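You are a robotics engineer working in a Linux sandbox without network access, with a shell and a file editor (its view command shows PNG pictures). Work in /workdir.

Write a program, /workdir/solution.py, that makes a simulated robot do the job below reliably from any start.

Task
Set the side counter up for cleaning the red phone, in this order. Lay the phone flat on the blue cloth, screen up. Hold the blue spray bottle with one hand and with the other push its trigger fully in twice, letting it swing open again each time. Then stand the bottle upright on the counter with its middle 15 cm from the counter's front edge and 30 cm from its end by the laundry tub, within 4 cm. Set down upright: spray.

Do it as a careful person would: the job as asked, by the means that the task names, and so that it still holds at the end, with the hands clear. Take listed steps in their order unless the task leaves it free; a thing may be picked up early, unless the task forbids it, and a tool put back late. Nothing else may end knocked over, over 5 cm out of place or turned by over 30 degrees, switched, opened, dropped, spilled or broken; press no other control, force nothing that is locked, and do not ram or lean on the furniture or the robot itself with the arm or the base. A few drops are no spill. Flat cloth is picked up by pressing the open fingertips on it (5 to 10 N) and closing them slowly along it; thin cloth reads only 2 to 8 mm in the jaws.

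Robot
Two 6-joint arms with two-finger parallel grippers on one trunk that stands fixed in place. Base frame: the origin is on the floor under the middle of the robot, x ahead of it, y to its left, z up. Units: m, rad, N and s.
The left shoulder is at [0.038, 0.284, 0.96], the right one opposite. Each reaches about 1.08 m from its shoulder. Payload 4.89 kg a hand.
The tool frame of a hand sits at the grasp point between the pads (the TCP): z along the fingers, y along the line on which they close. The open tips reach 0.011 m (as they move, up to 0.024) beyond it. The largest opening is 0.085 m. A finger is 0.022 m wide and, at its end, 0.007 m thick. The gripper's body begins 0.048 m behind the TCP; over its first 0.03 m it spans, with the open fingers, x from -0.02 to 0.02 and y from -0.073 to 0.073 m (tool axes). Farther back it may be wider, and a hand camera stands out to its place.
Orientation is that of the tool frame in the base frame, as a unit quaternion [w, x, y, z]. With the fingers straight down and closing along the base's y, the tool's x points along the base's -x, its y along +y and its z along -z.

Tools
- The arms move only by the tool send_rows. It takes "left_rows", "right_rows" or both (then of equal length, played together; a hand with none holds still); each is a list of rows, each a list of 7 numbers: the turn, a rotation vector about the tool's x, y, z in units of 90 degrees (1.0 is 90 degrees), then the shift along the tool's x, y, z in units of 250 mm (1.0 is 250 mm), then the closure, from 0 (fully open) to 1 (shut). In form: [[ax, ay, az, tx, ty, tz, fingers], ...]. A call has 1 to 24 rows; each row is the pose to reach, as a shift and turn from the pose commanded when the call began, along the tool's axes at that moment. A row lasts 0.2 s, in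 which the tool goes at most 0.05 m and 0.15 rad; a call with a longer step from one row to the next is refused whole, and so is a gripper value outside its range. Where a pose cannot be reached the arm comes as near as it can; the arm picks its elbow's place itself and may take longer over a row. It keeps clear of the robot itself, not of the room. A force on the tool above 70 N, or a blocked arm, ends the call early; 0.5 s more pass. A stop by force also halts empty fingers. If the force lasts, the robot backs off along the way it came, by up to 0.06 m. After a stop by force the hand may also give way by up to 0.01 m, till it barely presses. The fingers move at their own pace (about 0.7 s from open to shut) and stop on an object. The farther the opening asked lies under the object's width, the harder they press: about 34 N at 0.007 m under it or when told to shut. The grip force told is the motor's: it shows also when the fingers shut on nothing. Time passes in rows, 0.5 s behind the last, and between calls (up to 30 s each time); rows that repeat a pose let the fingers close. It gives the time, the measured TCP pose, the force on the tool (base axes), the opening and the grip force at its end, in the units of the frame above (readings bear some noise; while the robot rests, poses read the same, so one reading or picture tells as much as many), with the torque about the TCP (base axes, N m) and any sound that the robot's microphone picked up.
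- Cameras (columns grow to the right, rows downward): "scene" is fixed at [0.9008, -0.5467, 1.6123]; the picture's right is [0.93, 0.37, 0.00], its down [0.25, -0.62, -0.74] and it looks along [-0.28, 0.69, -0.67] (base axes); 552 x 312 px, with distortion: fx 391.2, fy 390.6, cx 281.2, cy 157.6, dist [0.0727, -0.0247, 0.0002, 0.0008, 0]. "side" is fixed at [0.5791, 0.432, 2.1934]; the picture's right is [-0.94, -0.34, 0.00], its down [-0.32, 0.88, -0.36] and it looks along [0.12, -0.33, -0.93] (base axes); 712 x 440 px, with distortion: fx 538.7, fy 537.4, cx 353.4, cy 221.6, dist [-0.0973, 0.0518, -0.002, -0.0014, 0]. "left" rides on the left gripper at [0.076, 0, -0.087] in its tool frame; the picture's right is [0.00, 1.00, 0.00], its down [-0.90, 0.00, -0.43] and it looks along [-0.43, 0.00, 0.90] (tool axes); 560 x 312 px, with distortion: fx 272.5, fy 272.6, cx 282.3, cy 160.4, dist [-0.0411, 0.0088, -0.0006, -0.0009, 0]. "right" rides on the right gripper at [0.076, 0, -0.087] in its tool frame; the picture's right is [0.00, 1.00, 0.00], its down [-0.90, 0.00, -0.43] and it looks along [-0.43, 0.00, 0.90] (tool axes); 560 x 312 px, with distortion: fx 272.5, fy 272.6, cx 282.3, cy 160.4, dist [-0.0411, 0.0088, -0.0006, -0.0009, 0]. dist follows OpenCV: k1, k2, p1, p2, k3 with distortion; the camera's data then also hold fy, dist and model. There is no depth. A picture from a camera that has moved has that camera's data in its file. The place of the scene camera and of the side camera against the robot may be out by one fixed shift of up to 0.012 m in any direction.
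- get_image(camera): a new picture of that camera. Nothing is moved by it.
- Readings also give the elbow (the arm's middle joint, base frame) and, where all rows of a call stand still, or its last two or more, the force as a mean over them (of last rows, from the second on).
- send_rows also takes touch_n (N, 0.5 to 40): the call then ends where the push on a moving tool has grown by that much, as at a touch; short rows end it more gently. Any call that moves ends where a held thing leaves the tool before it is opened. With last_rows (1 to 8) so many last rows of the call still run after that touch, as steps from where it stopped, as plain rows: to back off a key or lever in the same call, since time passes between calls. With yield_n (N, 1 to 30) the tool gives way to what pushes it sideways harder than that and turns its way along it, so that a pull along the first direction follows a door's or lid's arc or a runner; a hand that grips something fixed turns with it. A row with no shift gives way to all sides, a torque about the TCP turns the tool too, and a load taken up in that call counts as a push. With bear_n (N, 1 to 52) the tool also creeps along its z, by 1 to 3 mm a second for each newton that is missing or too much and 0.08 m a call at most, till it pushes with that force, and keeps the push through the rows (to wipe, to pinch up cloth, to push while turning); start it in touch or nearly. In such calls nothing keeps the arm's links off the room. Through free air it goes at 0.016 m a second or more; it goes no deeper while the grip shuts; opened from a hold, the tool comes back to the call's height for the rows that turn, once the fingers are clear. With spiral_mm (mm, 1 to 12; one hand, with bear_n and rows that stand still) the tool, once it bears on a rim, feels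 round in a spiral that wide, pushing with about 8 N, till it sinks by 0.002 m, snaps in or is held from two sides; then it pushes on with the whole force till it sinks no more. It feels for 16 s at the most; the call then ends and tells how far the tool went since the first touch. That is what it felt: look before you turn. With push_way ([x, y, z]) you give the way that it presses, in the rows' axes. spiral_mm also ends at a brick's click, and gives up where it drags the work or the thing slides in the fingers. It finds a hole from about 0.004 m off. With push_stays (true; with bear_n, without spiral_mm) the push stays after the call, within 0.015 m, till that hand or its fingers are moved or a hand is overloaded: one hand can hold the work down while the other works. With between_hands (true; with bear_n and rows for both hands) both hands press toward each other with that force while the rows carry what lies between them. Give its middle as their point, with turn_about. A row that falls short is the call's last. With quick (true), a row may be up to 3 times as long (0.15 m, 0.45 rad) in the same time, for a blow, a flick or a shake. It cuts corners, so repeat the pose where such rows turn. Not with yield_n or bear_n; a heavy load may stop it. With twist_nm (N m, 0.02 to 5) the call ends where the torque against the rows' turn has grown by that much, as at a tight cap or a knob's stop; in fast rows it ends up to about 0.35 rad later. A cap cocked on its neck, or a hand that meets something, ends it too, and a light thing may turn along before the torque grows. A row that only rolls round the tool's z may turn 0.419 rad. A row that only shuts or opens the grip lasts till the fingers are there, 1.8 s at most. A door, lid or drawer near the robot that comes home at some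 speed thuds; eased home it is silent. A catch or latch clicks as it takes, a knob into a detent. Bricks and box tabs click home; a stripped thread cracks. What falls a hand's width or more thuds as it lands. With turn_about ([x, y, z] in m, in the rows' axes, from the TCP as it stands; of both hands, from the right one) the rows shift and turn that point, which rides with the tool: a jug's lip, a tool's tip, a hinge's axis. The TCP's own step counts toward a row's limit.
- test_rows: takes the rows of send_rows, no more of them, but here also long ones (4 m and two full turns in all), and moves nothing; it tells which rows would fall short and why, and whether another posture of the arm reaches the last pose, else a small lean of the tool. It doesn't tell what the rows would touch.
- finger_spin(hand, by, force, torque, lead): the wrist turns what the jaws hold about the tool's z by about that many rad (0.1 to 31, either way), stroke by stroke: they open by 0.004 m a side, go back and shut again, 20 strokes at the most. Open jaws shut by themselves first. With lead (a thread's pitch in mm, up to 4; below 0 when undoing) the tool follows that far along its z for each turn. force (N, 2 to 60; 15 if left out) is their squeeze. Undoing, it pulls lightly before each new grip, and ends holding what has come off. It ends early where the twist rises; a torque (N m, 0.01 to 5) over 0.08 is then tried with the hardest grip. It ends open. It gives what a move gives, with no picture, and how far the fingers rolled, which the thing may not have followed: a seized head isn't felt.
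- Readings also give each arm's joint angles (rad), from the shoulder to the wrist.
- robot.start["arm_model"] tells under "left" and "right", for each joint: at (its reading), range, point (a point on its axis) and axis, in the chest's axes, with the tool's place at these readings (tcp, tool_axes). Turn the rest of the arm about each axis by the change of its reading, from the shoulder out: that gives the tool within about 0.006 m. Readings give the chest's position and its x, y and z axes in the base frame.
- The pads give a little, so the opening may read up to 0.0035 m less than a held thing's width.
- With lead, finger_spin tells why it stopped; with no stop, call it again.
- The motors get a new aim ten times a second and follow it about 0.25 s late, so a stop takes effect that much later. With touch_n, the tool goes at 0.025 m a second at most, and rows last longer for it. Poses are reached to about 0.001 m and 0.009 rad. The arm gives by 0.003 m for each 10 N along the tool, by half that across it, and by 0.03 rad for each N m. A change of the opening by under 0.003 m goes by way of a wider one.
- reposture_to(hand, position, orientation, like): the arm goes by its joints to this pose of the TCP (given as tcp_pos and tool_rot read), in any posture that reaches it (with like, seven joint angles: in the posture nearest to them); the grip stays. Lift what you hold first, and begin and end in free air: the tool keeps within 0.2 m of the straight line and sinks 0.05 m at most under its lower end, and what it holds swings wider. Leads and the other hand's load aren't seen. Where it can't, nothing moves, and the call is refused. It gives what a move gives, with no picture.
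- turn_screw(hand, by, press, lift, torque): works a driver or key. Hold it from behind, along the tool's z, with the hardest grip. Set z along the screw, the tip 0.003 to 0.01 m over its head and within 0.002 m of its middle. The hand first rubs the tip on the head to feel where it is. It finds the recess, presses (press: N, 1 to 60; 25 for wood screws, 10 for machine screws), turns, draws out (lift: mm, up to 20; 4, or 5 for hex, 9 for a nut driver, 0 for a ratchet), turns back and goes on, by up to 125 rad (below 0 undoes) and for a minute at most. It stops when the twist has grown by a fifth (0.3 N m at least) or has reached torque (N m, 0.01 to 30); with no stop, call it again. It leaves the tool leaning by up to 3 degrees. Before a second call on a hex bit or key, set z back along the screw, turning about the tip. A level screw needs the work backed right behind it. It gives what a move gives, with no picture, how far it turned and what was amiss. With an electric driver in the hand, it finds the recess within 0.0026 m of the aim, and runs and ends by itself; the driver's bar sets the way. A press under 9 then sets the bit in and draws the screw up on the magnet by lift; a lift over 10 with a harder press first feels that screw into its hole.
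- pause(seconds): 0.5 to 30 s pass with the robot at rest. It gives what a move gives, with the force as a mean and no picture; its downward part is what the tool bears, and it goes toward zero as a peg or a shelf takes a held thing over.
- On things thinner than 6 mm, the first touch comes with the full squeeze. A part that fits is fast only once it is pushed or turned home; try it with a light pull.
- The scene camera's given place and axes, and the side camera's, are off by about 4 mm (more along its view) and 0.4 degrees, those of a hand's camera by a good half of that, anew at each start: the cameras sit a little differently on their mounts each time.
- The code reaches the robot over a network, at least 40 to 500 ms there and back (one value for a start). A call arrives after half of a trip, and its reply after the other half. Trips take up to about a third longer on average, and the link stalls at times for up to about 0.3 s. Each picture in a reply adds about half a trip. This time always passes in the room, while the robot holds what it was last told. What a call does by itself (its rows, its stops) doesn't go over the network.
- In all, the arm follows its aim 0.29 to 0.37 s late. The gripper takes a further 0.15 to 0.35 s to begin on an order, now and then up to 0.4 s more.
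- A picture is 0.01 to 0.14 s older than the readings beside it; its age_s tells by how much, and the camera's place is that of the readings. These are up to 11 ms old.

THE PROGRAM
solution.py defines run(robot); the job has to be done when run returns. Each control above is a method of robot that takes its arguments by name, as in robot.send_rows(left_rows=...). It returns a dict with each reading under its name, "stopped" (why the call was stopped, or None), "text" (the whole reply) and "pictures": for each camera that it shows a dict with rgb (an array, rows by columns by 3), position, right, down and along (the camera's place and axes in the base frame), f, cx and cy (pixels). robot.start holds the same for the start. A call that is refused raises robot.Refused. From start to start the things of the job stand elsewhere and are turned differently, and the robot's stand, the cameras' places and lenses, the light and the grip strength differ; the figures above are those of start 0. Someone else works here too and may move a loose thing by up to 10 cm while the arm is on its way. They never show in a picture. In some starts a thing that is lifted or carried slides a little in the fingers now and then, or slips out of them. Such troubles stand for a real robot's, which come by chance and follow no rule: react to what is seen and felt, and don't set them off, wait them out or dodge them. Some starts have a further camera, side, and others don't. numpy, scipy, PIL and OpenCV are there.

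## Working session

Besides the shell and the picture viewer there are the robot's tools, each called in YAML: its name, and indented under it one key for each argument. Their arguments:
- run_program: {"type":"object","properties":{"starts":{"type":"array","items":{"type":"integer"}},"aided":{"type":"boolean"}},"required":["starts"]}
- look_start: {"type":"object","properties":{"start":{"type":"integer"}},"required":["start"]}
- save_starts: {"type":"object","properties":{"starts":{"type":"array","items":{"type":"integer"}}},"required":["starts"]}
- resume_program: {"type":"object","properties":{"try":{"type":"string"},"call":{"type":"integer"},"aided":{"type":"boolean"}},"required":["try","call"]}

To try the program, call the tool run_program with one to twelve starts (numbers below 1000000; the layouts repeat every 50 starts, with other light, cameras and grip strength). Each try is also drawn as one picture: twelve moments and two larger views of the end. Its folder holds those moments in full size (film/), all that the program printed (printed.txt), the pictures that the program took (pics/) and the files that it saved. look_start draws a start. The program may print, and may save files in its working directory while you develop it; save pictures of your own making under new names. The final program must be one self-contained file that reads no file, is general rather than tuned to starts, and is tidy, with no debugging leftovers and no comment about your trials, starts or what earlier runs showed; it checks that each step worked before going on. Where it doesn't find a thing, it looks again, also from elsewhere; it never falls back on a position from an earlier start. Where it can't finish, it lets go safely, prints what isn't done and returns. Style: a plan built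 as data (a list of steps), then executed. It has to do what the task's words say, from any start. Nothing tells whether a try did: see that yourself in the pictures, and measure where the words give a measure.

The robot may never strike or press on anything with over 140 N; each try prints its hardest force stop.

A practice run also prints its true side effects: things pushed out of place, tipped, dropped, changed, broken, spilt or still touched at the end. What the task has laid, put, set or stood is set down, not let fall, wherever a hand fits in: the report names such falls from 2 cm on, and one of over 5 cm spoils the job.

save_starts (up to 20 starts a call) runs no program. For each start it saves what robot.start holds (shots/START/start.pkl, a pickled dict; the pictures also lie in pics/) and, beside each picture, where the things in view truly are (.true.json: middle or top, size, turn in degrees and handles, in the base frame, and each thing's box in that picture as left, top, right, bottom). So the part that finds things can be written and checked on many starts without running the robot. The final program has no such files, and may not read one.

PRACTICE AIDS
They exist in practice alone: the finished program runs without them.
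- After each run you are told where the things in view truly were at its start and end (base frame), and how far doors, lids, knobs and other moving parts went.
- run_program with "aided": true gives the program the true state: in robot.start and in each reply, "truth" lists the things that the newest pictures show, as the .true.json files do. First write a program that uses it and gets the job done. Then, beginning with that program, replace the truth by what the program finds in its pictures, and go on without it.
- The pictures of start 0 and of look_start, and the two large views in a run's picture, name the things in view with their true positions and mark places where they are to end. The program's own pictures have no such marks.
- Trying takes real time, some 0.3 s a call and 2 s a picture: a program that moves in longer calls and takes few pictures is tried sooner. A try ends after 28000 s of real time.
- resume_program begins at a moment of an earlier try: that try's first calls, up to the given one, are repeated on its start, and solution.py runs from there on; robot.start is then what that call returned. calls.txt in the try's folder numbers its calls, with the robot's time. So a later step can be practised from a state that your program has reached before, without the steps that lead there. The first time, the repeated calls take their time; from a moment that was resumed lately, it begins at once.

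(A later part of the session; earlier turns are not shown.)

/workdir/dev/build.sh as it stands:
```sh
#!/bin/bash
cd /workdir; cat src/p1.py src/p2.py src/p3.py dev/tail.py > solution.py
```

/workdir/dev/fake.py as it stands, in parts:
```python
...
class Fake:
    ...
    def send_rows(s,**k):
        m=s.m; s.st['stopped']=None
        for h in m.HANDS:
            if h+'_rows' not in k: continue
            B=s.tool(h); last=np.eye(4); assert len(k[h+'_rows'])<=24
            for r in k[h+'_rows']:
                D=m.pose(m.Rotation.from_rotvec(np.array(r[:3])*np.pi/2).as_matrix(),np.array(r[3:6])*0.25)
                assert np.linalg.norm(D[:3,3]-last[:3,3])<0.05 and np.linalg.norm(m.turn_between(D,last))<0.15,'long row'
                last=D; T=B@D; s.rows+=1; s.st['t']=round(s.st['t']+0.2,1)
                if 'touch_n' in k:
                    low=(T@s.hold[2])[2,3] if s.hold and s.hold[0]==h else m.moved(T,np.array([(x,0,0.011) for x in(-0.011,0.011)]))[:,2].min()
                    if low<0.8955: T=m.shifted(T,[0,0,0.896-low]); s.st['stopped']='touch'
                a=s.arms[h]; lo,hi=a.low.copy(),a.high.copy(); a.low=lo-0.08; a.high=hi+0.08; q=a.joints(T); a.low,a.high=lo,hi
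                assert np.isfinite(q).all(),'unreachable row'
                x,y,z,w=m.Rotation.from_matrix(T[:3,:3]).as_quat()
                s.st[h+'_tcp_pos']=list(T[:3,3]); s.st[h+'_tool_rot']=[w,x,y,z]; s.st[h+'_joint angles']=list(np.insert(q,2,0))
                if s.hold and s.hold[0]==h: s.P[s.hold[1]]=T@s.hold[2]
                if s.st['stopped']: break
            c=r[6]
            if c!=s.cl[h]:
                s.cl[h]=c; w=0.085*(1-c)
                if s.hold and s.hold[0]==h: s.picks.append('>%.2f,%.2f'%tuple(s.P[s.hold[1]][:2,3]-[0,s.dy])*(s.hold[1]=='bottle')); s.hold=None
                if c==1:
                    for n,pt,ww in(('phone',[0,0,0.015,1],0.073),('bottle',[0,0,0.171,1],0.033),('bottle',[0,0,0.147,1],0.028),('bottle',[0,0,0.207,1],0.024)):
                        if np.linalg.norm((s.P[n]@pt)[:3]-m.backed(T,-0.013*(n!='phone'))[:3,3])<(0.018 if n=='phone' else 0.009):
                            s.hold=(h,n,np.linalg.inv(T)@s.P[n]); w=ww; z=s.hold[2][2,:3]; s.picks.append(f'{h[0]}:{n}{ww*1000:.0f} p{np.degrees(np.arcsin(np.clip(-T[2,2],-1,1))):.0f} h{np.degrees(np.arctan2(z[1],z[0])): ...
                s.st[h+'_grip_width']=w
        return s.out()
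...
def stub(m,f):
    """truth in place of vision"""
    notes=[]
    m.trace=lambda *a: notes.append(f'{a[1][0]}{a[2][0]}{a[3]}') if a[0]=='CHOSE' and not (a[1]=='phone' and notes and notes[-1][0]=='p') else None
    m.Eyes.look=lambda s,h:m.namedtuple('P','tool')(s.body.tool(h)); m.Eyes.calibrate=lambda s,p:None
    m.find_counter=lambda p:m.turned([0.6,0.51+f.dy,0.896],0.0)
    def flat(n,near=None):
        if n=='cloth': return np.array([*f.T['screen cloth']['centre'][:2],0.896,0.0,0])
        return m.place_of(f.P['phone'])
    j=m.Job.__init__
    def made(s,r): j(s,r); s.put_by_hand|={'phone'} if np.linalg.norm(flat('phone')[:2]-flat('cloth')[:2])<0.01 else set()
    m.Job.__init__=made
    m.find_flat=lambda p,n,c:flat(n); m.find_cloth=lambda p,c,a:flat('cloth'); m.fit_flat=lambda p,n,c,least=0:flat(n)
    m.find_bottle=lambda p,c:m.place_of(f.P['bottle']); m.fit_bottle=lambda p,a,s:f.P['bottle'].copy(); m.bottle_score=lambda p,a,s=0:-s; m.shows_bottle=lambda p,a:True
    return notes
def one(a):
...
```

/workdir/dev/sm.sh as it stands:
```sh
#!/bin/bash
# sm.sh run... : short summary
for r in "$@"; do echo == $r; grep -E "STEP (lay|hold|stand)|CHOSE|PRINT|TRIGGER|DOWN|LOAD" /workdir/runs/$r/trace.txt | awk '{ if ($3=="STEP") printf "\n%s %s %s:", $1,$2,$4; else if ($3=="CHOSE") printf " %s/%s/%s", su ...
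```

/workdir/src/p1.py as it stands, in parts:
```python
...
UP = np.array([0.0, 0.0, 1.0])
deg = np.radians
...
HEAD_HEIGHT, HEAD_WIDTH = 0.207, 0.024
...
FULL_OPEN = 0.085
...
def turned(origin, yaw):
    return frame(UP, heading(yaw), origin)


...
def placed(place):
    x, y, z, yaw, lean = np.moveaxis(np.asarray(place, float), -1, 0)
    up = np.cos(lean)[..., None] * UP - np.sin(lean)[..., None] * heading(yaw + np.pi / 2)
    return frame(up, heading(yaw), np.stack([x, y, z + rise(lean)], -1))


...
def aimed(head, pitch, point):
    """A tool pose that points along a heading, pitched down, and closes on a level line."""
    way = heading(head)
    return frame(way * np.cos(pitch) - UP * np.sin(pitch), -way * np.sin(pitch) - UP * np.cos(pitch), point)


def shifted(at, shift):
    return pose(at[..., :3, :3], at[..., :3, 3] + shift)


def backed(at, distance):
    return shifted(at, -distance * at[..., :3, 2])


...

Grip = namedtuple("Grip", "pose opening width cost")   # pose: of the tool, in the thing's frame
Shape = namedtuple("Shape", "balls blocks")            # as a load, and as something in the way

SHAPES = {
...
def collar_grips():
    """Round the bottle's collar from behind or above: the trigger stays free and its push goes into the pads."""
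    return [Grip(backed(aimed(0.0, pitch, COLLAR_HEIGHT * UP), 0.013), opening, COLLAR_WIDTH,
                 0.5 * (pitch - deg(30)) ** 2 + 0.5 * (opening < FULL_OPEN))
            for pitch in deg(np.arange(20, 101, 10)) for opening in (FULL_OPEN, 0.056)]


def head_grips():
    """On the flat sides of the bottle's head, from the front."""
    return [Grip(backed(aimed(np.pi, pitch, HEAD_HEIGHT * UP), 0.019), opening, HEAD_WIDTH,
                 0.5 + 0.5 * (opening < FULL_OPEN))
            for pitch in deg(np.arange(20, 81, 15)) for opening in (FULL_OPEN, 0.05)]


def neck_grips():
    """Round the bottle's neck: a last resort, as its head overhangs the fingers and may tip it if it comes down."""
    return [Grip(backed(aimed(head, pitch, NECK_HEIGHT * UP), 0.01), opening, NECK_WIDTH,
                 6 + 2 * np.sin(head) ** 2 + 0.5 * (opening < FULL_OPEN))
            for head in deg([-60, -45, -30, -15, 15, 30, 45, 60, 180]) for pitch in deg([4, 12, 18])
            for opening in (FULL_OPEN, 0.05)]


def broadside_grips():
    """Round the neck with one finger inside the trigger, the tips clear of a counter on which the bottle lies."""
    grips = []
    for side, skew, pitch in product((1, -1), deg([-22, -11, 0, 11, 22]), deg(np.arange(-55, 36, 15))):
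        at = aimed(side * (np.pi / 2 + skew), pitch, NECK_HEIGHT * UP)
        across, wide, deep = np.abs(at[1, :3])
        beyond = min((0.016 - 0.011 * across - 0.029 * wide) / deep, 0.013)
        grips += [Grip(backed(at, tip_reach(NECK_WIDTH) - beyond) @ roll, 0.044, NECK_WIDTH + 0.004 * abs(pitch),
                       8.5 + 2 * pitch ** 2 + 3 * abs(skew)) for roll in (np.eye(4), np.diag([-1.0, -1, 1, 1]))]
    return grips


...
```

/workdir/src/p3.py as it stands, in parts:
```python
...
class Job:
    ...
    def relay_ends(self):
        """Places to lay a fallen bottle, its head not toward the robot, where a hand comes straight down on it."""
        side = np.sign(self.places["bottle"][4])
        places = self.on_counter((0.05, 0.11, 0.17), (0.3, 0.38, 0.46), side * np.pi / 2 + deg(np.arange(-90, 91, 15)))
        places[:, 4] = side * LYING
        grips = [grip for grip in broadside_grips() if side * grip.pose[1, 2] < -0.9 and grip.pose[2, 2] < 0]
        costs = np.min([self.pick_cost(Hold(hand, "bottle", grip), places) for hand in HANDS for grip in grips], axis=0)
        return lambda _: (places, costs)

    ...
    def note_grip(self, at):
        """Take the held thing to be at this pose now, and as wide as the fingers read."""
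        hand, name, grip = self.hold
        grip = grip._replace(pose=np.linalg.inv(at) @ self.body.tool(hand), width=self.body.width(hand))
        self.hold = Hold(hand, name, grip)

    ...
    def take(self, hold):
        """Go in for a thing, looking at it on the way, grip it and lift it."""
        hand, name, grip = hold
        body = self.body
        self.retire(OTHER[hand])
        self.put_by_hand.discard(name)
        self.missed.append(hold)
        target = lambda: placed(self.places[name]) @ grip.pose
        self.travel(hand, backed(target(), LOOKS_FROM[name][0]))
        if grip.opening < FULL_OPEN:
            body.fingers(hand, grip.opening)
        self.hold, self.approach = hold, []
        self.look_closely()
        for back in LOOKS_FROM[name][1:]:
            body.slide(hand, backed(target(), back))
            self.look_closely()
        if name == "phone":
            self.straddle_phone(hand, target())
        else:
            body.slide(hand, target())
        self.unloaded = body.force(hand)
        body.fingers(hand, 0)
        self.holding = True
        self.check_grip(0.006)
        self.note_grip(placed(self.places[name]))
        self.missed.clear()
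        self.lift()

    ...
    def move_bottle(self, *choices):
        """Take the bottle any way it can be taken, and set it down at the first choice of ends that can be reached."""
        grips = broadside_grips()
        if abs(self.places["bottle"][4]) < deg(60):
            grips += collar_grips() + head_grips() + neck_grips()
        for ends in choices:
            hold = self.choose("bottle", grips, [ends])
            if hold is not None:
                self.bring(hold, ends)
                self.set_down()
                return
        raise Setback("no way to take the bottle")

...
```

```bash
cd /workdir && export OMP_NUM_THREADS=1 OPENBLAS_NUM_THREADS=1 && cp src/p1.py /tmp/p1_old.py && python - <<'E'
def sub(path, old, new):
    s = open(path).read(); assert s.count(old) == 1, (path, old, s.count(old)); open(path, "w").write(s.replace(old, new))
s=open("src/p1.py").read()
a=s.index("def head_grips():"); b=s.index("def broadside_grips():")
s=s[:a]+'''def head_grips():
    """On the flat sides of the bottle's head, from the front; taken askew, the closing pads turn it square."""
    return [Grip(backed(aimed(np.pi + skew, pitch, HEAD_HEIGHT * UP), 0.019), opening, HEAD_WIDTH,
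                 0.5 + 0.5 * (opening < FULL_OPEN) + 6 * abs(skew), skew)
            for skew, pitch, opening in [*product([0.0], deg(np.arange(20, 81, 15)), (FULL_OPEN, 0.05)),
                                         *product(deg([-26, -13, 13, 26]), deg([20, 35, 50]), [FULL_OPEN])]]


'''+s[b:]
open("src/p1.py","w").write(s)
sub("src/p1.py",'''def broadside_grips():
    """Round the neck with one finger inside the trigger, the tips clear of a counter on which the bottle lies."""
''','''def neck_grips():
    """Round the neck from the broad side, one finger inside the trigger, the tips clear of a counter under it.

    For a standing bottle they are the last resort: its head overhangs the fingers and tips it if it comes down.
    """
''')
sub("src/p1.py",'''Grip = namedtuple("Grip", "pose opening width cost")   # pose: of the tool, in the thing's frame
Shape = namedtuple("Shape", "balls blocks")            # as a load, and as something in the way
''','''# A grip's pose is the tool's, in the thing's frame; turn is the angle by which the closing fingers turn the thing.
Grip = namedtuple("Grip", "pose opening width cost turn", defaults=[0.0])
Shape = namedtuple("Shape", "balls blocks")   # as a load, and as something in the way
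''')
sub("src/p3.py","grips = [grip for grip in broadside_grips() if","grips = [grip for grip in neck_grips() if")
sub("src/p3.py","""        grips = broadside_grips()
        if abs(self.places["bottle"][4]) < deg(60):
            grips += collar_grips() + head_grips() + neck_grips()
""","""        grips = neck_grips()
        if abs(self.places["bottle"][4]) < deg(60):
            grips += collar_grips() + head_grips()
""")
sub("src/p3.py","        self.note_grip(placed(self.places[name]))\n","        self.note_grip(placed(self.places[name]) @ turned(np.zeros(3), grip.turn))\n")
s=open('dev/fake.py').read()
s=s.replace("s.hold=(h,n,np.linalg.inv(T)@s.P[n]); w=ww; z=s.hold[2][2,:3];","z=(np.linalg.inv(T)@s.P[n])[2,:3]; s.P[n]=s.P[n]@m.turned(np.zeros(3),(np.arctan2(z[1],z[0])-np.pi)*(ww==0.024)); s.hold=(h,n,np.linalg.inv(T)@s.P[n]); w=ww;")
s=s.replace("m.Job.__init__=made","m.Job.__init__=made\n    dp=m.Job.draw_phone\n    def drawn(s,shift): dp(s,shift); f.P['phone']=m.shifted(f.P['phone'],shift); f.picks.append('DRAW')\n    m.Job.draw_phone=drawn")
s=s.replace("if low<0.8955: T=m.shifted(T,[0,0,0.896-low])","low-=0.018*(s.cl[h]==1 and not s.hold)\n                    if low<0.8955: T=m.shifted(T,[0,0,0.896-low])")
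open('dev/fake.py','w').write(s)
E
dev/build.sh; (python dev/fake.py real 19 20; python dev/fake.py real 5 6;  python dev/fake.py rand 6 7; python dev/fake.py rand 25 26; timeout 420 python dev/fake.py rand 1000 1040 | grep -v -E "1\.66\] l?r?:bottle28[^[]*$") 2>&1 | sed -e 's/ph \[[^]]*\] //' -e 's/Not done.*//' | cut -c1-200
```

```text
19 None 15s bo [ 0.9   0.21 -1.9   0.  ] l:phone73 p66 h-0  r:bottle24 p20 h167 >0.75,0.13 l:bottle33 p50 h0 >0.75,0.21 | pl3.65 br2.98 bl0.37 
5 None 19s bo [ 0.99  0.02 -1.57  0.  ] l:phone73 p78 h180  l:bottle28 p20 h90 >0.82,-0.01 l:bottle33 p50 h-0 >0.75,0.21 | pl0.56 bl10.39 bl0.36 
6 6 14s bo [ 0.93  0.2  -1.84  0.  ] r:phone73 p66 h180  l:bottle24 p35 h154 >0.82,0.06 r:bottle33 p40 h0 >0.75,0.21 | pr1.19 bl4.14 br0.28 
5 25 50s bo [0.68 0.   2.62 0.  ] DRAW l:bottle24 p50 h180 >0.75,-0.01 r:bottle33 p40 h-0 >0.94,-0.07 l:phone73 p78 h180  r:bottle33 p40 h-0 >0.75,0.21 | pl0.65 bl1.18 pl0.65 br1.85 pl0.65 br0.5 
3 1003 16s bo [ 0.89  0.07 -2.42 -0.87] r:bottle24 p22 h167 >0.75,0.13 l:bottle33 p50 h0 >0.75,0.21 | br3.89 bl0.37 
7 1007 17s bo [0.88 0.1  1.94 0.7 ] l:bottle28 p45 h-90 >0.75,0.13 r:bottle33 p30 h0 >0.75,0.21 | bl9.18 br0.12 
9 1009 15s bo [ 0.86  0.03 -1.39 -0.78] l:bottle28 p50 h90 >0.75,0.13 l:bottle33 p50 h-0 >0.75,0.21 | bl9.4 bl0.28 
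13 1013 14s bo [0.88 0.25 1.58 0.7 ] l:bottle28 p45 h-90 >0.75,0.13 r:bottle33 p30 h0 >0.75,0.21 | bl9.13 br0.12 
14 1014 15s bo [0.88 0.19 0.53 0.96] r:bottle33 p22 h-0 >0.82,0.13 r:bottle33 p30 h0 >0.75,0.21 | br0.79 br0.12 
4 1024 17s bo [0.89 0.24 1.14 0.52] l:bottle28 p50 h-90 >0.82,-0.01 r:bottle33 p30 h0 >0.75,0.21 | bl9.11 br0.26 
6 1026 16s bo [ 0.89  0.1  -2.54 -0.96] r:bottle24 p22 h167 >0.75,0.13 l:bottle33 p50 h0 >0.75,0.21 | br3.01 bl0.37 
17 1037 15s bo [ 0.91  0.12 -1.19 -0.44] l:bottle28 p45 h90 >0.82,0.13 l:bottle33 p50 h-0 >0.75,0.21 | bl9.33 bl0.23 
```

```bash
cd /workdir && dev/build.sh && cat >> solution.py <<'E'

# ---- development only: force the most skewed head grips on some starts
_hg = head_grips
_run2 = run
def run(robot):
    global head_grips
    t = {t["name"]: t for t in robot.start["truth"]}["alcohol spray"]
    if t["centre"][1] < 0.15 and t["centre"][0] > 0.8:
        head_grips = lambda: [g for g in _hg() if abs(g.turn) > 0.4]
    _run2(robot)
E
```

```text
(no output)
```

run_program:
  starts: [69,28,107,118]
  aided: true

```text
start 69: the program ran to its end; ended at 352 s after 193 calls; force stops 0; side effects: none; picture: runs/022_start69/film.png
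truly, at the start (base frame, m): red phone middle [0.909, -0.024, 0.9], turned -163.0 degrees; screen cloth middle [0.722, -0.216, 0.897]; alcohol spray middle [0.895, 0.199, 1.008], turned 71.0 degrees; alcohol spray trigger middle [0.885, 0.17, 1.076], turned to -0.0 degrees (shut 0.0, open 20.0); side counter top [0.78, 0.08, 0.896], turned 0.0 degrees; measuring jug middle [0.805, 0.37, 0.968], turned 90.0 degrees; antistatic brush middle [0.7, -0.47, 0.903], turned 20.0 degrees; supply cupboard drawer middle [0.826, 0.202, 0.78], slid to 0.0 (shut 0.0, open 0.475)
truly, at the end (base frame, m): red phone middle [0.721, -0.216, 0.901], turned -159.0 degrees; screen cloth middle [0.722, -0.216, 0.896]; alcohol spray middle [0.754, 0.159, 1.008], turned 118.0 degrees; alcohol spray trigger middle [0.768, 0.131, 1.076], turned to -0.0 degrees (shut 0.0, open 20.0); side counter top [0.78, 0.08, 0.896], turned 0.0 degrees
truly, parts that move: alcohol spray trigger turns from 0 (shut) to 20 (open) degrees: -0 at the start, -0 to 20 on the way, -0 at the end; supply cupboard drawer slides from 0 (shut) to 475 (open) mm: 0 at the start, 0 to 0 on the way, 0 at the end; third third parts cabinet drawer slides from 0 (shut) to 125 (open) mm: 0 at the start, 0 to 0 on the way, 0 at the end; bottom third parts cabinet drawer slides from 0 (shut) to 125 (open) mm: 0 at the start, 0 to 0 on the way, 0 at the end; third right parts cabinet drawer slides from 0 (shut) to 125 (open) mm: 0 at the start, 0 to 0 on the way, 0 at the end; second third parts cabinet drawer slides from 0 (shut) to 125 (open) mm: 0 at the start, 0 to 0 on the way, 0 at the end; bottom right parts cabinet drawer slides from 0 (shut) to 125 (open) mm: 0 at the start, 0 to 0 on the way, 0 at the end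; third second parts cabinet drawer slides from 0 (shut) to 125 (open) mm: 0 at the start, 0 to 0 on the way, 0 at the end
The job is done.

start 28: the program ran to its end; ended at 463 s after 265 calls; force stops 0; side effects: none; picture: runs/022_start28/film.png
truly, at the start (base frame, m): red phone middle [0.885, 0.175, 0.9], turned -174.0 degrees; screen cloth middle [0.722, -0.216, 0.897]; alcohol spray middle [0.754, 0.058, 1.008], turned -51.0 degrees; alcohol spray trigger middle [0.734, 0.081, 1.076], turned to -0.0 degrees (shut 0.0, open 20.0); side counter top [0.78, 0.08, 0.896], turned 0.0 degrees; measuring jug middle [0.812, 0.37, 0.968], turned 90.0 degrees
truly, at the end (base frame, m): red phone middle [0.72, -0.216, 0.901], turned -158.0 degrees; screen cloth middle [0.723, -0.216, 0.896]; alcohol spray middle [0.754, 0.156, 1.008], turned -121.0 degrees; alcohol spray trigger middle [0.769, 0.182, 1.076], turned to -0.0 degrees (shut 0.0, open 20.0); side counter top [0.78, 0.08, 0.896], turned 0.0 degrees
truly, parts that move: alcohol spray trigger turns from 0 (shut) to 20 (open) degrees: -0 at the start, -0 to 20 on the way, -0 at the end; top second parts cabinet drawer slides from 0 (shut) to 125 (open) mm: 0 at the start, 0 to 0 on the way, 0 at the end; top left parts cabinet drawer slides from 0 (shut) to 125 (open) mm: 0 at the start, 0 to 0 on the way, 0 at the end; top third parts cabinet drawer slides from 0 (shut) to 125 (open) mm: 0 at the start, 0 to 0 on the way, 0 at the end; second second parts cabinet drawer slides from 0 (shut) to 125 (open) mm: 0 at the start, 0 to 0 on the way, 0 at the end; second left parts cabinet drawer slides from 0 (shut) to 125 (open) mm: 0 at the start, 0 to 0 on the way, 0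 at the end; second third parts cabinet drawer slides from 0 (shut) to 125 (open) mm: 0 at the start, 0 to 0 on the way, 0 at the end; top right parts cabinet drawer slides from 0 (shut) to 125 (open) mm: 0 at the start, 0 to 0 on the way, 0 at the end
lay the phone on the cloth: stopped in row 8 (left hand): the held thing left the tool; the commanded pose is now the measured one
The job is done.

start 107: the program ran to its end; ended at 371 s after 196 calls; force stops 0; side effects: none; picture: runs/022_start107/film.png
truly, at the start (base frame, m): red phone middle [0.663, 0.203, 0.9], turned 71.0 degrees; screen cloth middle [0.722, -0.166, 0.897]; alcohol spray middle [0.896, 0.036, 1.008], turned -76.0 degrees; alcohol spray trigger middle [0.889, 0.066, 1.076], turned to -0.0 degrees (shut 0.0, open 20.0); side counter top [0.78, 0.13, 0.896], turned 0.0 degrees; antistatic brush middle [0.7, -0.42, 0.903], turned 20.0 degrees
truly, at the end (base frame, m): red phone middle [0.72, -0.168, 0.901], turned 66.0 degrees; screen cloth middle [0.722, -0.166, 0.896]; alcohol spray middle [0.754, 0.207, 1.008], turned -109.0 degrees; alcohol spray trigger middle [0.765, 0.236, 1.076], turned to -0.0 degrees (shut 0.0, open 20.0); side counter top [0.78, 0.13, 0.896], turned 0.0 degrees
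truly, parts that move: alcohol spray trigger turns from 0 (shut) to 20 (open) degrees: -0 at the start, -0 to 20 on the way, -0 at the end; supply cupboard drawer slides from 0 (shut) to 475 (open) mm: 0 at the start, 0 to 0 on the way, 0 at the end; bottom second parts cabinet drawer slides from 0 (shut) to 125 (open) mm: 0 at the start, 0 to 0 on the way, 0 at the end; bottom left parts cabinet drawer slides from 0 (shut) to 125 (open) mm: 0 at the start, 0 to 0 on the way, 0 at the end; third second parts cabinet drawer slides from 0 (shut) to 125 (open) mm: 0 at the start, 0 to 0 on the way, 0 at the end; third left parts cabinet drawer slides from 0 (shut) to 125 (open) mm: 0 at the start, 0 to 0 on the way, 0 at the end; bottom third parts cabinet drawer slides from 0 (shut) to 125 (open) mm: 0 at the start, 0 to 0 on the way, 0 at the end; third third parts cabinet drawer slides from 0 (shut) to 125 (open) mm: 0 at the start, 0 to 0 on the way, 0 at the end
The job is done.

start 118: the program ran to its end; ended at 378 s after 213 calls; force stops 0; side effects: none; picture: runs/022_start118/film.png
truly, at the start (base frame, m): red phone middle [0.733, -0.026, 0.9], turned -72.0 degrees; screen cloth middle [0.722, -0.216, 0.897]; alcohol spray middle [0.931, 0.005, 1.008], turned 5.0 degrees; alcohol spray trigger middle [0.9, 0.003, 1.076], turned to -0.0 degrees (shut 0.0, open 20.0); side counter top [0.78, 0.08, 0.896], turned 0.0 degrees
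truly, at the end (base frame, m): red phone middle [0.721, -0.217, 0.901], turned -69.0 degrees; screen cloth middle [0.722, -0.216, 0.896]; alcohol spray middle [0.753, 0.161, 1.008], turned -108.0 degrees; alcohol spray trigger middle [0.763, 0.19, 1.076], turned to -0.0 degrees (shut 0.0, open 20.0); side counter top [0.78, 0.08, 0.896], turned 0.0 degrees
truly, parts that move: alcohol spray trigger turns from 0 (shut) to 20 (open) degrees: -0 at the start, -0 to 20 on the way, -0 at the end; supply cupboard drawer slides from 0 (shut) to 475 (open) mm: 0 at the start, 0 to 0 on the way, 0 at the end; third third parts cabinet drawer slides from 0 (shut) to 125 (open) mm: 0 at the start, 0 to 0 on the way, 0 at the end; third right parts cabinet drawer slides from 0 (shut) to 125 (open) mm: 0 at the start, 0 to 0 on the way, 0 at the end; bottom third parts cabinet drawer slides from 0 (shut) to 125 (open) mm: 0 at the start, 0 to 0 on the way, 0 at the end; bottom right parts cabinet drawer slides from 0 (shut) to 125 (open) mm: 0 at the start, 0 to 0 on the way, 0 at the end; second third parts cabinet drawer slides from 0 (shut) to 125 (open) mm: 0 at the start, 0 to 0 on the way, 0 at the end; second right parts cabinet drawer slides from 0 (shut) to 125 (open) mm: 0 at the start, 0 to 0 on the way, 0 at the end
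lay the phone on the cloth: the phone is not where it was
The job is done.
```

```bash
cd /workdir; bash dev/sm.sh 022_start69 022_start28 022_start107 022_start118 | cut -c1-200; for r in 69 107 118; do echo $r; awk '/STEP hold/{c++} c==1' runs/022_start$r/trace.txt | grep -E "CLOSE|SIGHT|GRIP|FOUND" | awk '{ if ($3=="CLOSE") last=$0; else if ($3=="GRIP") { if (last!="") {print last; print}; last="" } else print }' | cut -c1-150 | head -4; done
```

```text
== 022_start69

14.4 #5 lay: p/l/3.43 L1.3 L0.6 DT1
100.4 #15 hold: b/r/2.99 L4.6 L4.7 DT0
174.3 #26 hold: b/l/0.37 L4.3 L5.7 L5.0 T20.0 L4.5 T20.0
317.1 #37 stand: L5.0 DT0 [350.9 #43 PRINT The job is done.]
== 022_start28

11.8 #5 lay: p/l/1.2 p/l/1.25 p/l/3.09 b/l/1.07 L6.4 L5.9 DT-1
93.1 #16 lay: p/l/1.2 p/l/1.27 p/l/3.08 b/r/2.46 L5.0 L5.7 DT-2
169.6 #27 lay: p/l/1.2 L2.2 [218.4 #31 PRINT lay the phone on the cloth: stopped in row 8 (left hand): the held thing left the tool; the commanded pose is now ]
240.3 #37 lay: p/r/0.03 L2.0 L2.2 DT0
294.8 #47 hold: b/r/0.45 L6.0 L6.4 L5.6 T20.0 L5.6 T20.0
426.7 #58 stand: L5.4 DT-1 [462.7 #64 PRINT The job is done.]
== 022_start107

15.8 #5 lay: p/l/0.53 L2.1 L0.9 DT0
104.6 #15 hold: b/l/3.6 L5.8 L5.7 DT0
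178.7 #26 hold: b/r/0.24 L5.1 L6.5 L4.6 T20.0 L5.5 T20.0
328.7 #37 stand: L4.4 DT3 [370.6 #43 PRINT The job is done.]
== 022_start118

14.6 #5 lay: p/r/0.2 [32.7 #7 PRINT lay the phone on the cloth: the phone is not where it was]
56.4 #13 lay: p/r/0.46 L1.8 L2.6 DT5
124.4 #23 hold: b/l/4.27 L4.6 L3.9 DT1
196.6 #34 hold: b/r/0.26 L5.7 L6.0 L5.3 T20.0 L4.6 T20.0
336.6 #45 stand: L4.8 DT0 [377.1 #51 PRINT The job is done.]
69
120.9 #20 CLOSE bottle [ 0.899  0.208  0.896 -1.896  0.   ] | T [ 0.898  0.208  0.896 -1.902  0.   ]
127.4 #20 GRIP 0.024
146.4 #22 SIGHT [ 0.752  0.084  0.925 -1.834 -0.002] tilt 0.7 | T [ 0.751  0.083  0.926 -1.833  0.   ]
174.3 #26 FOUND bottle [ 0.751  0.083  0.897 -1.826  0.   ] T [ 0.751  0.083  0.896 -1.833  0.   ]; phone [ 0.721 -0.213  0.896 -1.204  0.   ] T [ 0.7
107
126.9 #20 CLOSE bottle [0.898 0.028 0.896 1.815 0.   ] | T [0.898 0.027 0.896 1.815 0.   ]
133.6 #20 GRIP 0.0239
150.5 #22 SIGHT [0.75  0.064 0.925 1.568 0.005] tilt 0.4 | T [0.751 0.062 0.925 1.571 0.   ]
178.7 #26 FOUND bottle [0.749 0.063 0.896 1.551 0.   ] T [0.751 0.062 0.896 1.571 0.   ]; phone [ 0.717 -0.167  0.896 -0.419  0.   ] T [ 0.72  -0.168 
118
145.2 #28 CLOSE bottle [ 0.94   0.006  0.896 -3.04   0.   ] | T [ 0.94   0.006  0.896 -3.054  0.   ]
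151.2 #28 GRIP 0.0242
168.5 #30 SIGHT [0.821 0.007 0.926 1.581 0.002] tilt 0.9 | T [0.822 0.009 0.926 1.588 0.   ]
196.6 #34 FOUND bottle [0.824 0.009 0.897 1.562 0.   ] T [0.825 0.008 0.896 1.571 0.   ]; phone [ 0.72  -0.215  0.896  0.367  0.   ] T [ 0.721 -0.217 
```

```bash
cd /workdir && dev/build.sh
```

```text
(no output)
```

run_program:
  starts: [105,155,205,255]
  aided: true

```text
start 105: the program ran to its end; ended at 389 s after 220 calls; force stops 0; side effects: none; picture: runs/023_start105/film.png
truly, at the start (base frame, m): red phone middle [0.886, 0.116, 0.9], turned 90.0 degrees; screen cloth middle [0.722, -0.166, 0.897]; alcohol spray middle [0.99, 0.012, 1.008], turned 90.0 degrees; alcohol spray trigger middle [0.99, -0.019, 1.076], turned to -0.0 degrees (shut 0.0, open 20.0); side counter top [0.78, 0.13, 0.896], turned 0.0 degrees; antistatic brush middle [0.7, -0.42, 0.903], turned 20.0 degrees
truly, at the end (base frame, m): red phone middle [0.72, -0.167, 0.901], turned 81.0 degrees; screen cloth middle [0.722, -0.166, 0.896]; alcohol spray middle [0.757, 0.201, 1.008], turned 132.0 degrees; alcohol spray trigger middle [0.778, 0.178, 1.076], turned to -0.0 degrees (shut 0.0, open 20.0); side counter top [0.78, 0.13, 0.896], turned 0.0 degrees
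truly, parts that move: alcohol spray trigger turns from 0 (shut) to 20 (open) degrees: -0 at the start, -0 to 20 on the way, -0 at the end; third third parts cabinet drawer slides from 0 (shut) to 125 (open) mm: 0 at the start, 0 to 0 on the way, 0 at the end; third second parts cabinet drawer slides from 0 (shut) to 125 (open) mm: 0 at the start, 0 to 0 on the way, 0 at the end; bottom third parts cabinet drawer slides from 0 (shut) to 125 (open) mm: 0 at the start, 0 to 0 on the way, 0 at the end; supply cupboard drawer slides from 0 (shut) to 475 (open) mm: 0 at the start, 0 to 0 on the way, 0 at the end; bottom second parts cabinet drawer slides from 0 (shut) to 125 (open) mm: 0 at the start, 0 to 0 on the way, 0 at the end; second third parts cabinet drawer slides from 0 (shut) to 125 (open) mm: 0 at the start, 0 to 0 on the way, 0 at the end; second second parts cabinet drawer slides from 0 (shut) to 125 (open) mm: 0 at the start, 0 to 0 on the way, 0 at the end
lay the phone on the cloth: the phone is not where it was
stand the bottle in its place: stopped in row 8 (left hand): the force on the tool changed by as much as was asked; the commanded 
The job is done.

start 155: the program ran to its end; ended at 483 s after 253 calls; force stops 0; side effects: none; picture: runs/023_start155/film.png
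truly, at the start (base frame, m): red phone middle [0.886, 0.116, 0.9], turned 90.0 degrees; screen cloth middle [0.722, -0.166, 0.897]; alcohol spray middle [0.99, 0.012, 1.008], turned 90.0 degrees; alcohol spray trigger middle [0.99, -0.019, 1.076], turned to -0.0 degrees (shut 0.0, open 20.0); side counter top [0.78, 0.13, 0.896], turned 0.0 degrees; antistatic brush middle [0.7, -0.42, 0.903], turned 20.0 degrees
truly, at the end (base frame, m): red phone middle [0.721, -0.168, 0.901], turned 82.0 degrees; screen cloth middle [0.722, -0.166, 0.897]; alcohol spray middle [0.754, 0.207, 1.008], turned 118.0 degrees; alcohol spray trigger middle [0.768, 0.18, 1.076], turned to -0.0 degrees (shut 0.0, open 20.0); side counter top [0.78, 0.13, 0.896], turned 0.0 degrees
truly, parts that move: alcohol spray trigger turns from 0 (shut) to 20 (open) degrees: -0 at the start, -0 to 20 on the way, -0 at the end; third third parts cabinet drawer slides from 0 (shut) to 125 (open) mm: 0 at the start, 0 to 0 on the way, 0 at the end; third second parts cabinet drawer slides from 0 (shut) to 125 (open) mm: 0 at the start, 0 to 0 on the way, 0 at the end; bottom third parts cabinet drawer slides from 0 (shut) to 125 (open) mm: 0 at the start, 0 to 0 on the way, 0 at the end; bottom second parts cabinet drawer slides from 0 (shut) to 125 (open) mm: 0 at the start, 0 to 0 on the way, 0 at the end; second third parts cabinet drawer slides from 0 (shut) to 125 (open) mm: 0 at the start, 0 to 0 on the way, -0 at the end; second second parts cabinet drawer slides from 0 (shut) to 125 (open) mm: 0 at the start, 0 to 0 on the way, 0 at the end; supply cupboard drawer slides from 0 (shut) to 475 (open) mm: 0 at the start, 0 to 0 on the way, 0 at the end
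lay the phone on the cloth: the phone is not where it was
hold the bottle: stopped in row 4 (left hand): the force on the tool changed by as much as was asked; the commanded pose now lies 
hold the bottle: stopped in row 3 (left hand): the force on the tool changed by as much as was asked; the commanded pose now lies 
The job is done.

start 205: the program ran to its end; ended at 419 s after 231 calls; force stops 0; side effects: none; picture: runs/023_start205/film.png
truly, at the start (base frame, m): red phone middle [0.886, 0.116, 0.9], turned 90.0 degrees; screen cloth middle [0.722, -0.166, 0.897]; alcohol spray middle [0.99, 0.012, 1.008], turned 90.0 degrees; alcohol spray trigger middle [0.99, -0.019, 1.076], turned to -0.0 degrees (shut 0.0, open 20.0); side counter top [0.78, 0.13, 0.896], turned 0.0 degrees; antistatic brush middle [0.7, -0.42, 0.903], turned 20.0 degrees; measuring jug middle [0.93, 0.42, 0.968], turned 90.0 degrees
truly, at the end (base frame, m): red phone middle [0.721, -0.165, 0.901], turned 81.0 degrees; screen cloth middle [0.722, -0.166, 0.897]; alcohol spray middle [0.75, 0.207, 1.008], turned 115.0 degrees; alcohol spray trigger middle [0.763, 0.179, 1.076], turned to -0.0 degrees (shut 0.0, open 20.0); side counter top [0.78, 0.13, 0.896], turned 0.0 degrees
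truly, parts that move: alcohol spray trigger turns from 0 (shut) to 20 (open) degrees: -0 at the start, -0 to 20 on the way, -0 at the end; third third parts cabinet drawer slides from 0 (shut) to 125 (open) mm: 0 at the start, 0 to 0 on the way, 0 at the end; third second parts cabinet drawer slides from 0 (shut) to 125 (open) mm: 0 at the start, 0 to 0 on the way, 0 at the end; supply cupboard drawer slides from 0 (shut) to 475 (open) mm: 0 at the start, 0 to 0 on the way, 0 at the end; bottom third parts cabinet drawer slides from 0 (shut) to 125 (open) mm: 0 at the start, 0 to 0 on the way, 0 at the end; bottom second parts cabinet drawer slides from 0 (shut) to 125 (open) mm: 0 at the start, 0 to 0 on the way, 0 at the end; second third parts cabinet drawer slides from 0 (shut) to 125 (open) mm: 0 at the start, 0 to 0 on the way, 0 at the end; second second parts cabinet drawer slides from 0 (shut) to 125 (open) mm: 0 at the start, 0 to 0 on the way, 0 at the end
The job is done.

start 255: the program ran to its end; ended at 328 s after 197 calls; force stops 0; side effects: none; picture: runs/023_start255/film.png
truly, at the start (base frame, m): red phone middle [0.886, 0.116, 0.9], turned 90.0 degrees; screen cloth middle [0.722, -0.166, 0.897]; alcohol spray middle [0.99, 0.012, 1.008], turned 90.0 degrees; alcohol spray trigger middle [0.99, -0.019, 1.076], turned to -0.0 degrees (shut 0.0, open 20.0); side counter top [0.78, 0.13, 0.896], turned 0.0 degrees; measuring jug middle [0.93, 0.42, 0.968], turned 90.0 degrees
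truly, at the end (base frame, m): red phone middle [0.721, -0.167, 0.901], turned 82.0 degrees; screen cloth middle [0.722, -0.166, 0.896]; alcohol spray middle [0.752, 0.207, 1.008], turned 118.0 degrees; alcohol spray trigger middle [0.767, 0.18, 1.076], turned to -0.0 degrees (shut 0.0, open 20.0); side counter top [0.78, 0.13, 0.896], turned 0.0 degrees
truly, parts that move: alcohol spray trigger turns from 0 (shut) to 20 (open) degrees: -0 at the start, -0 to 20 on the way, -0 at the end; third third parts cabinet drawer slides from 0 (shut) to 125 (open) mm: 0 at the start, 0 to 0 on the way, 0 at the end; third second parts cabinet drawer slides from 0 (shut) to 125 (open) mm: 0 at the start, 0 to 0 on the way, 0 at the end; bottom third parts cabinet drawer slides from 0 (shut) to 125 (open) mm: 0 at the start, 0 to 0 on the way, 0 at the end; bottom second parts cabinet drawer slides from 0 (shut) to 125 (open) mm: 0 at the start, 0 to 0 on the way, 0 at the end; supply cupboard drawer slides from 0 (shut) to 475 (open) mm: 0 at the start, 0 to 0 on the way, 0 at the end; second third parts cabinet drawer slides from 0 (shut) to 125 (open) mm: 0 at the start, 0 to 0 on the way, 0 at the end; second second parts cabinet drawer slides from 0 (shut) to 125 (open) mm: 0 at the start, 0 to 0 on the way, 0 at the end
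The job is done.
```

```bash
cd /workdir && bash dev/sm.sh 023_start105 023_start155 023_start205 023_start255 | cut -c1-170; awk '/STEP hold/{c++} c>=1' runs/023_start155/trace.txt | grep -E "SIGHT|PRINT|FOUND|CHOSE|DOWN" | cut -c1-130 | head -12; for r in 105 155; do grep -B3 "not where" runs/023_start$r/trace.txt | grep CLOSE | cut -c1-140; done; grep -E "CHOSE|STEP (hold|stand)" runs/023_start205/trace.txt | cut -c1-80
```

```text
== 023_start105

12.9 #5 lay: p/l/0.53 [31.8 #7 PRINT lay the phone on the cloth: the phone is not where it was]
55.2 #13 lay: p/l/0.56 L0.7 L0.5 DT1
134.7 #23 hold: b/l/10.1 L5.7 L5.6 DT0
218.0 #34 hold: b/l/0.37 L5.0 L5.5 L5.5 T20.0 L4.6 T20.0
352.3 #45 stand: [362.6 #45 PRINT stand the bottle in its place: stopped in row 8 (left hand): the force on the tool changed by as much as was asked] DT1 [388.6 #53 PRINT
== 023_start155

14.5 #5 lay: p/l/0.55 [35.6 #7 PRINT lay the phone on the cloth: the phone is not where it was]
60.0 #13 lay: p/l/0.49 L1.3 L2.0 DT0
141.5 #23 hold: b/l/10.48 L6.8 [192.0 #28 PRINT hold the bottle: stopped in row 4 (left hand): the force on the tool changed by as much as was asked; the commande]
223.0 #34 hold: b/l/0.42 L5.5 [256.9 #39 PRINT hold the bottle: stopped in row 3 (left hand): the force on the tool changed by as much as was asked; the commande] DT0
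286.8 #47 hold: b/l/0.41 L4.1 L5.7 L5.1 T20.0 L4.2 T20.0
440.9 #58 stand: L5.2 DT0 [482.4 #64 PRINT The job is done.]
== 023_start205

13.6 #5 lay: p/l/0.53 L2.1 L1.0 DT1
95.9 #15 lay: p/r/0.04 L1.7 L0.9 DT-0
156.8 #25 hold: b/l/10.12 L6.0 L5.3 DT1
244.3 #36 hold: b/l/0.34 L6.3 L4.6 L6.0 T20.0 L5.7 T20.0
380.0 #47 stand: L6.9 DT-0 [418.9 #53 PRINT The job is done.]
== 023_start255

11.6 #5 lay: p/l/0.54 L1.4 L2.0 DT1
92.2 #15 hold: b/l/10.21 L4.9 L5.7 DT1
167.3 #26 hold: b/l/0.37 L5.3 L5.5 L5.7 T20.0 L5.9 T20.0
294.1 #37 stand: L5.8 DT1 [327.6 #43 PRINT The job is done.]
141.5 #23 CHOSE bottle left 10.48
192.0 #28 PRINT hold the bottle: stopped in row 4 (left hand): the force on the tool changed by as much as was asked; the commande
200.1 #30 FOUND bottle [0.82  0.065 0.937 0.924 0.365] T [ 0.83   0.06   0.936 -1.241 -0.094]; phone [ 0.719 -0.171  0.896 -0.157 
223.0 #34 FOUND bottle [ 0.751 -0.062  0.896 -1.407  0.   ] T [ 0.751 -0.061  0.897 -1.431 -0.   ]; phone [ 0.72  -0.169  0.896 -0
223.0 #34 CHOSE bottle left 0.42
256.9 #39 PRINT hold the bottle: stopped in row 3 (left hand): the force on the tool changed by as much as was asked; the commande
259.2 #41 SIGHT [ 0.752 -0.048  0.896 -1.41   0.002] tilt 0.9 | T [ 0.753 -0.049  0.897 -1.431 -0.   ]
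264.3 #41 DOWN True 0.0004428366020244878 None
269.6 #43 FOUND bottle [ 0.754 -0.051  0.895 -1.428  0.   ] T [ 0.755 -0.049  0.896 -1.431 -0.   ]; phone [ 0.72  -0.17   0.896 -0
286.8 #47 FOUND bottle [ 0.754 -0.05   0.896 -1.4    0.   ] T [ 0.755 -0.049  0.896 -1.431 -0.   ]; phone [ 0.72  -0.169  0.896 -0
286.8 #47 CHOSE bottle left 0.41
333.4 #53 SIGHT [ 0.762  0.051  0.925 -1.328 -0.001] tilt 0.1 | T [ 0.762  0.052  0.925 -1.326 -0.   ]
29.9 #6 CLOSE phone [ 0.884  0.116  0.895 -0.009  0.   ] | T [ 0.886  0.116  0.896 -3.142  0.   ]
31.8 #7 CLOSE phone None | T [ 0.823  0.178  0.896 -3.124  0.   ]
32.2 #6 CLOSE phone [0.886 0.116 0.896 0.    0.   ] | T [ 0.886  0.116  0.896 -3.142  0.   ]
35.6 #7 CLOSE phone None | T [ 0.796  0.091  0.896 -3.072  0.   ]
13.6 #5 CHOSE phone left 0.53
95.9 #15 CHOSE phone right 0.04
156.8 #25 STEP hold the bottle
156.8 #25 CHOSE bottle left 10.12
244.3 #36 STEP hold the bottle
244.3 #36 CHOSE bottle left 0.34
380.0 #47 STEP stand the bottle in its place
```

```bash
cd /workdir; cat dev/final.sh; cat dev/build.sh; wc -l src/*.py; ls runs | tail -20
```

```text
#!/bin/bash
cd /workdir; cat src/p1.py src/p2.py src/p3.py | grep -v '^\s*trace(' > solution.py
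#!/bin/bash
cd /workdir; cat src/p1.py src/p2.py src/p3.py dev/tail.py > solution.py
  488 src/p1.py
  273 src/p2.py
  714 src/p3.py
 1475 total
016_start24
016_start25
016_start26
016_start27
016_start28
016_start29
017_start28
018_start28
019_start28
020_start28
021_start100
021_start69
022_start107
022_start118
022_start28
022_start69
023_start105
023_start155
023_start205
023_start255
```

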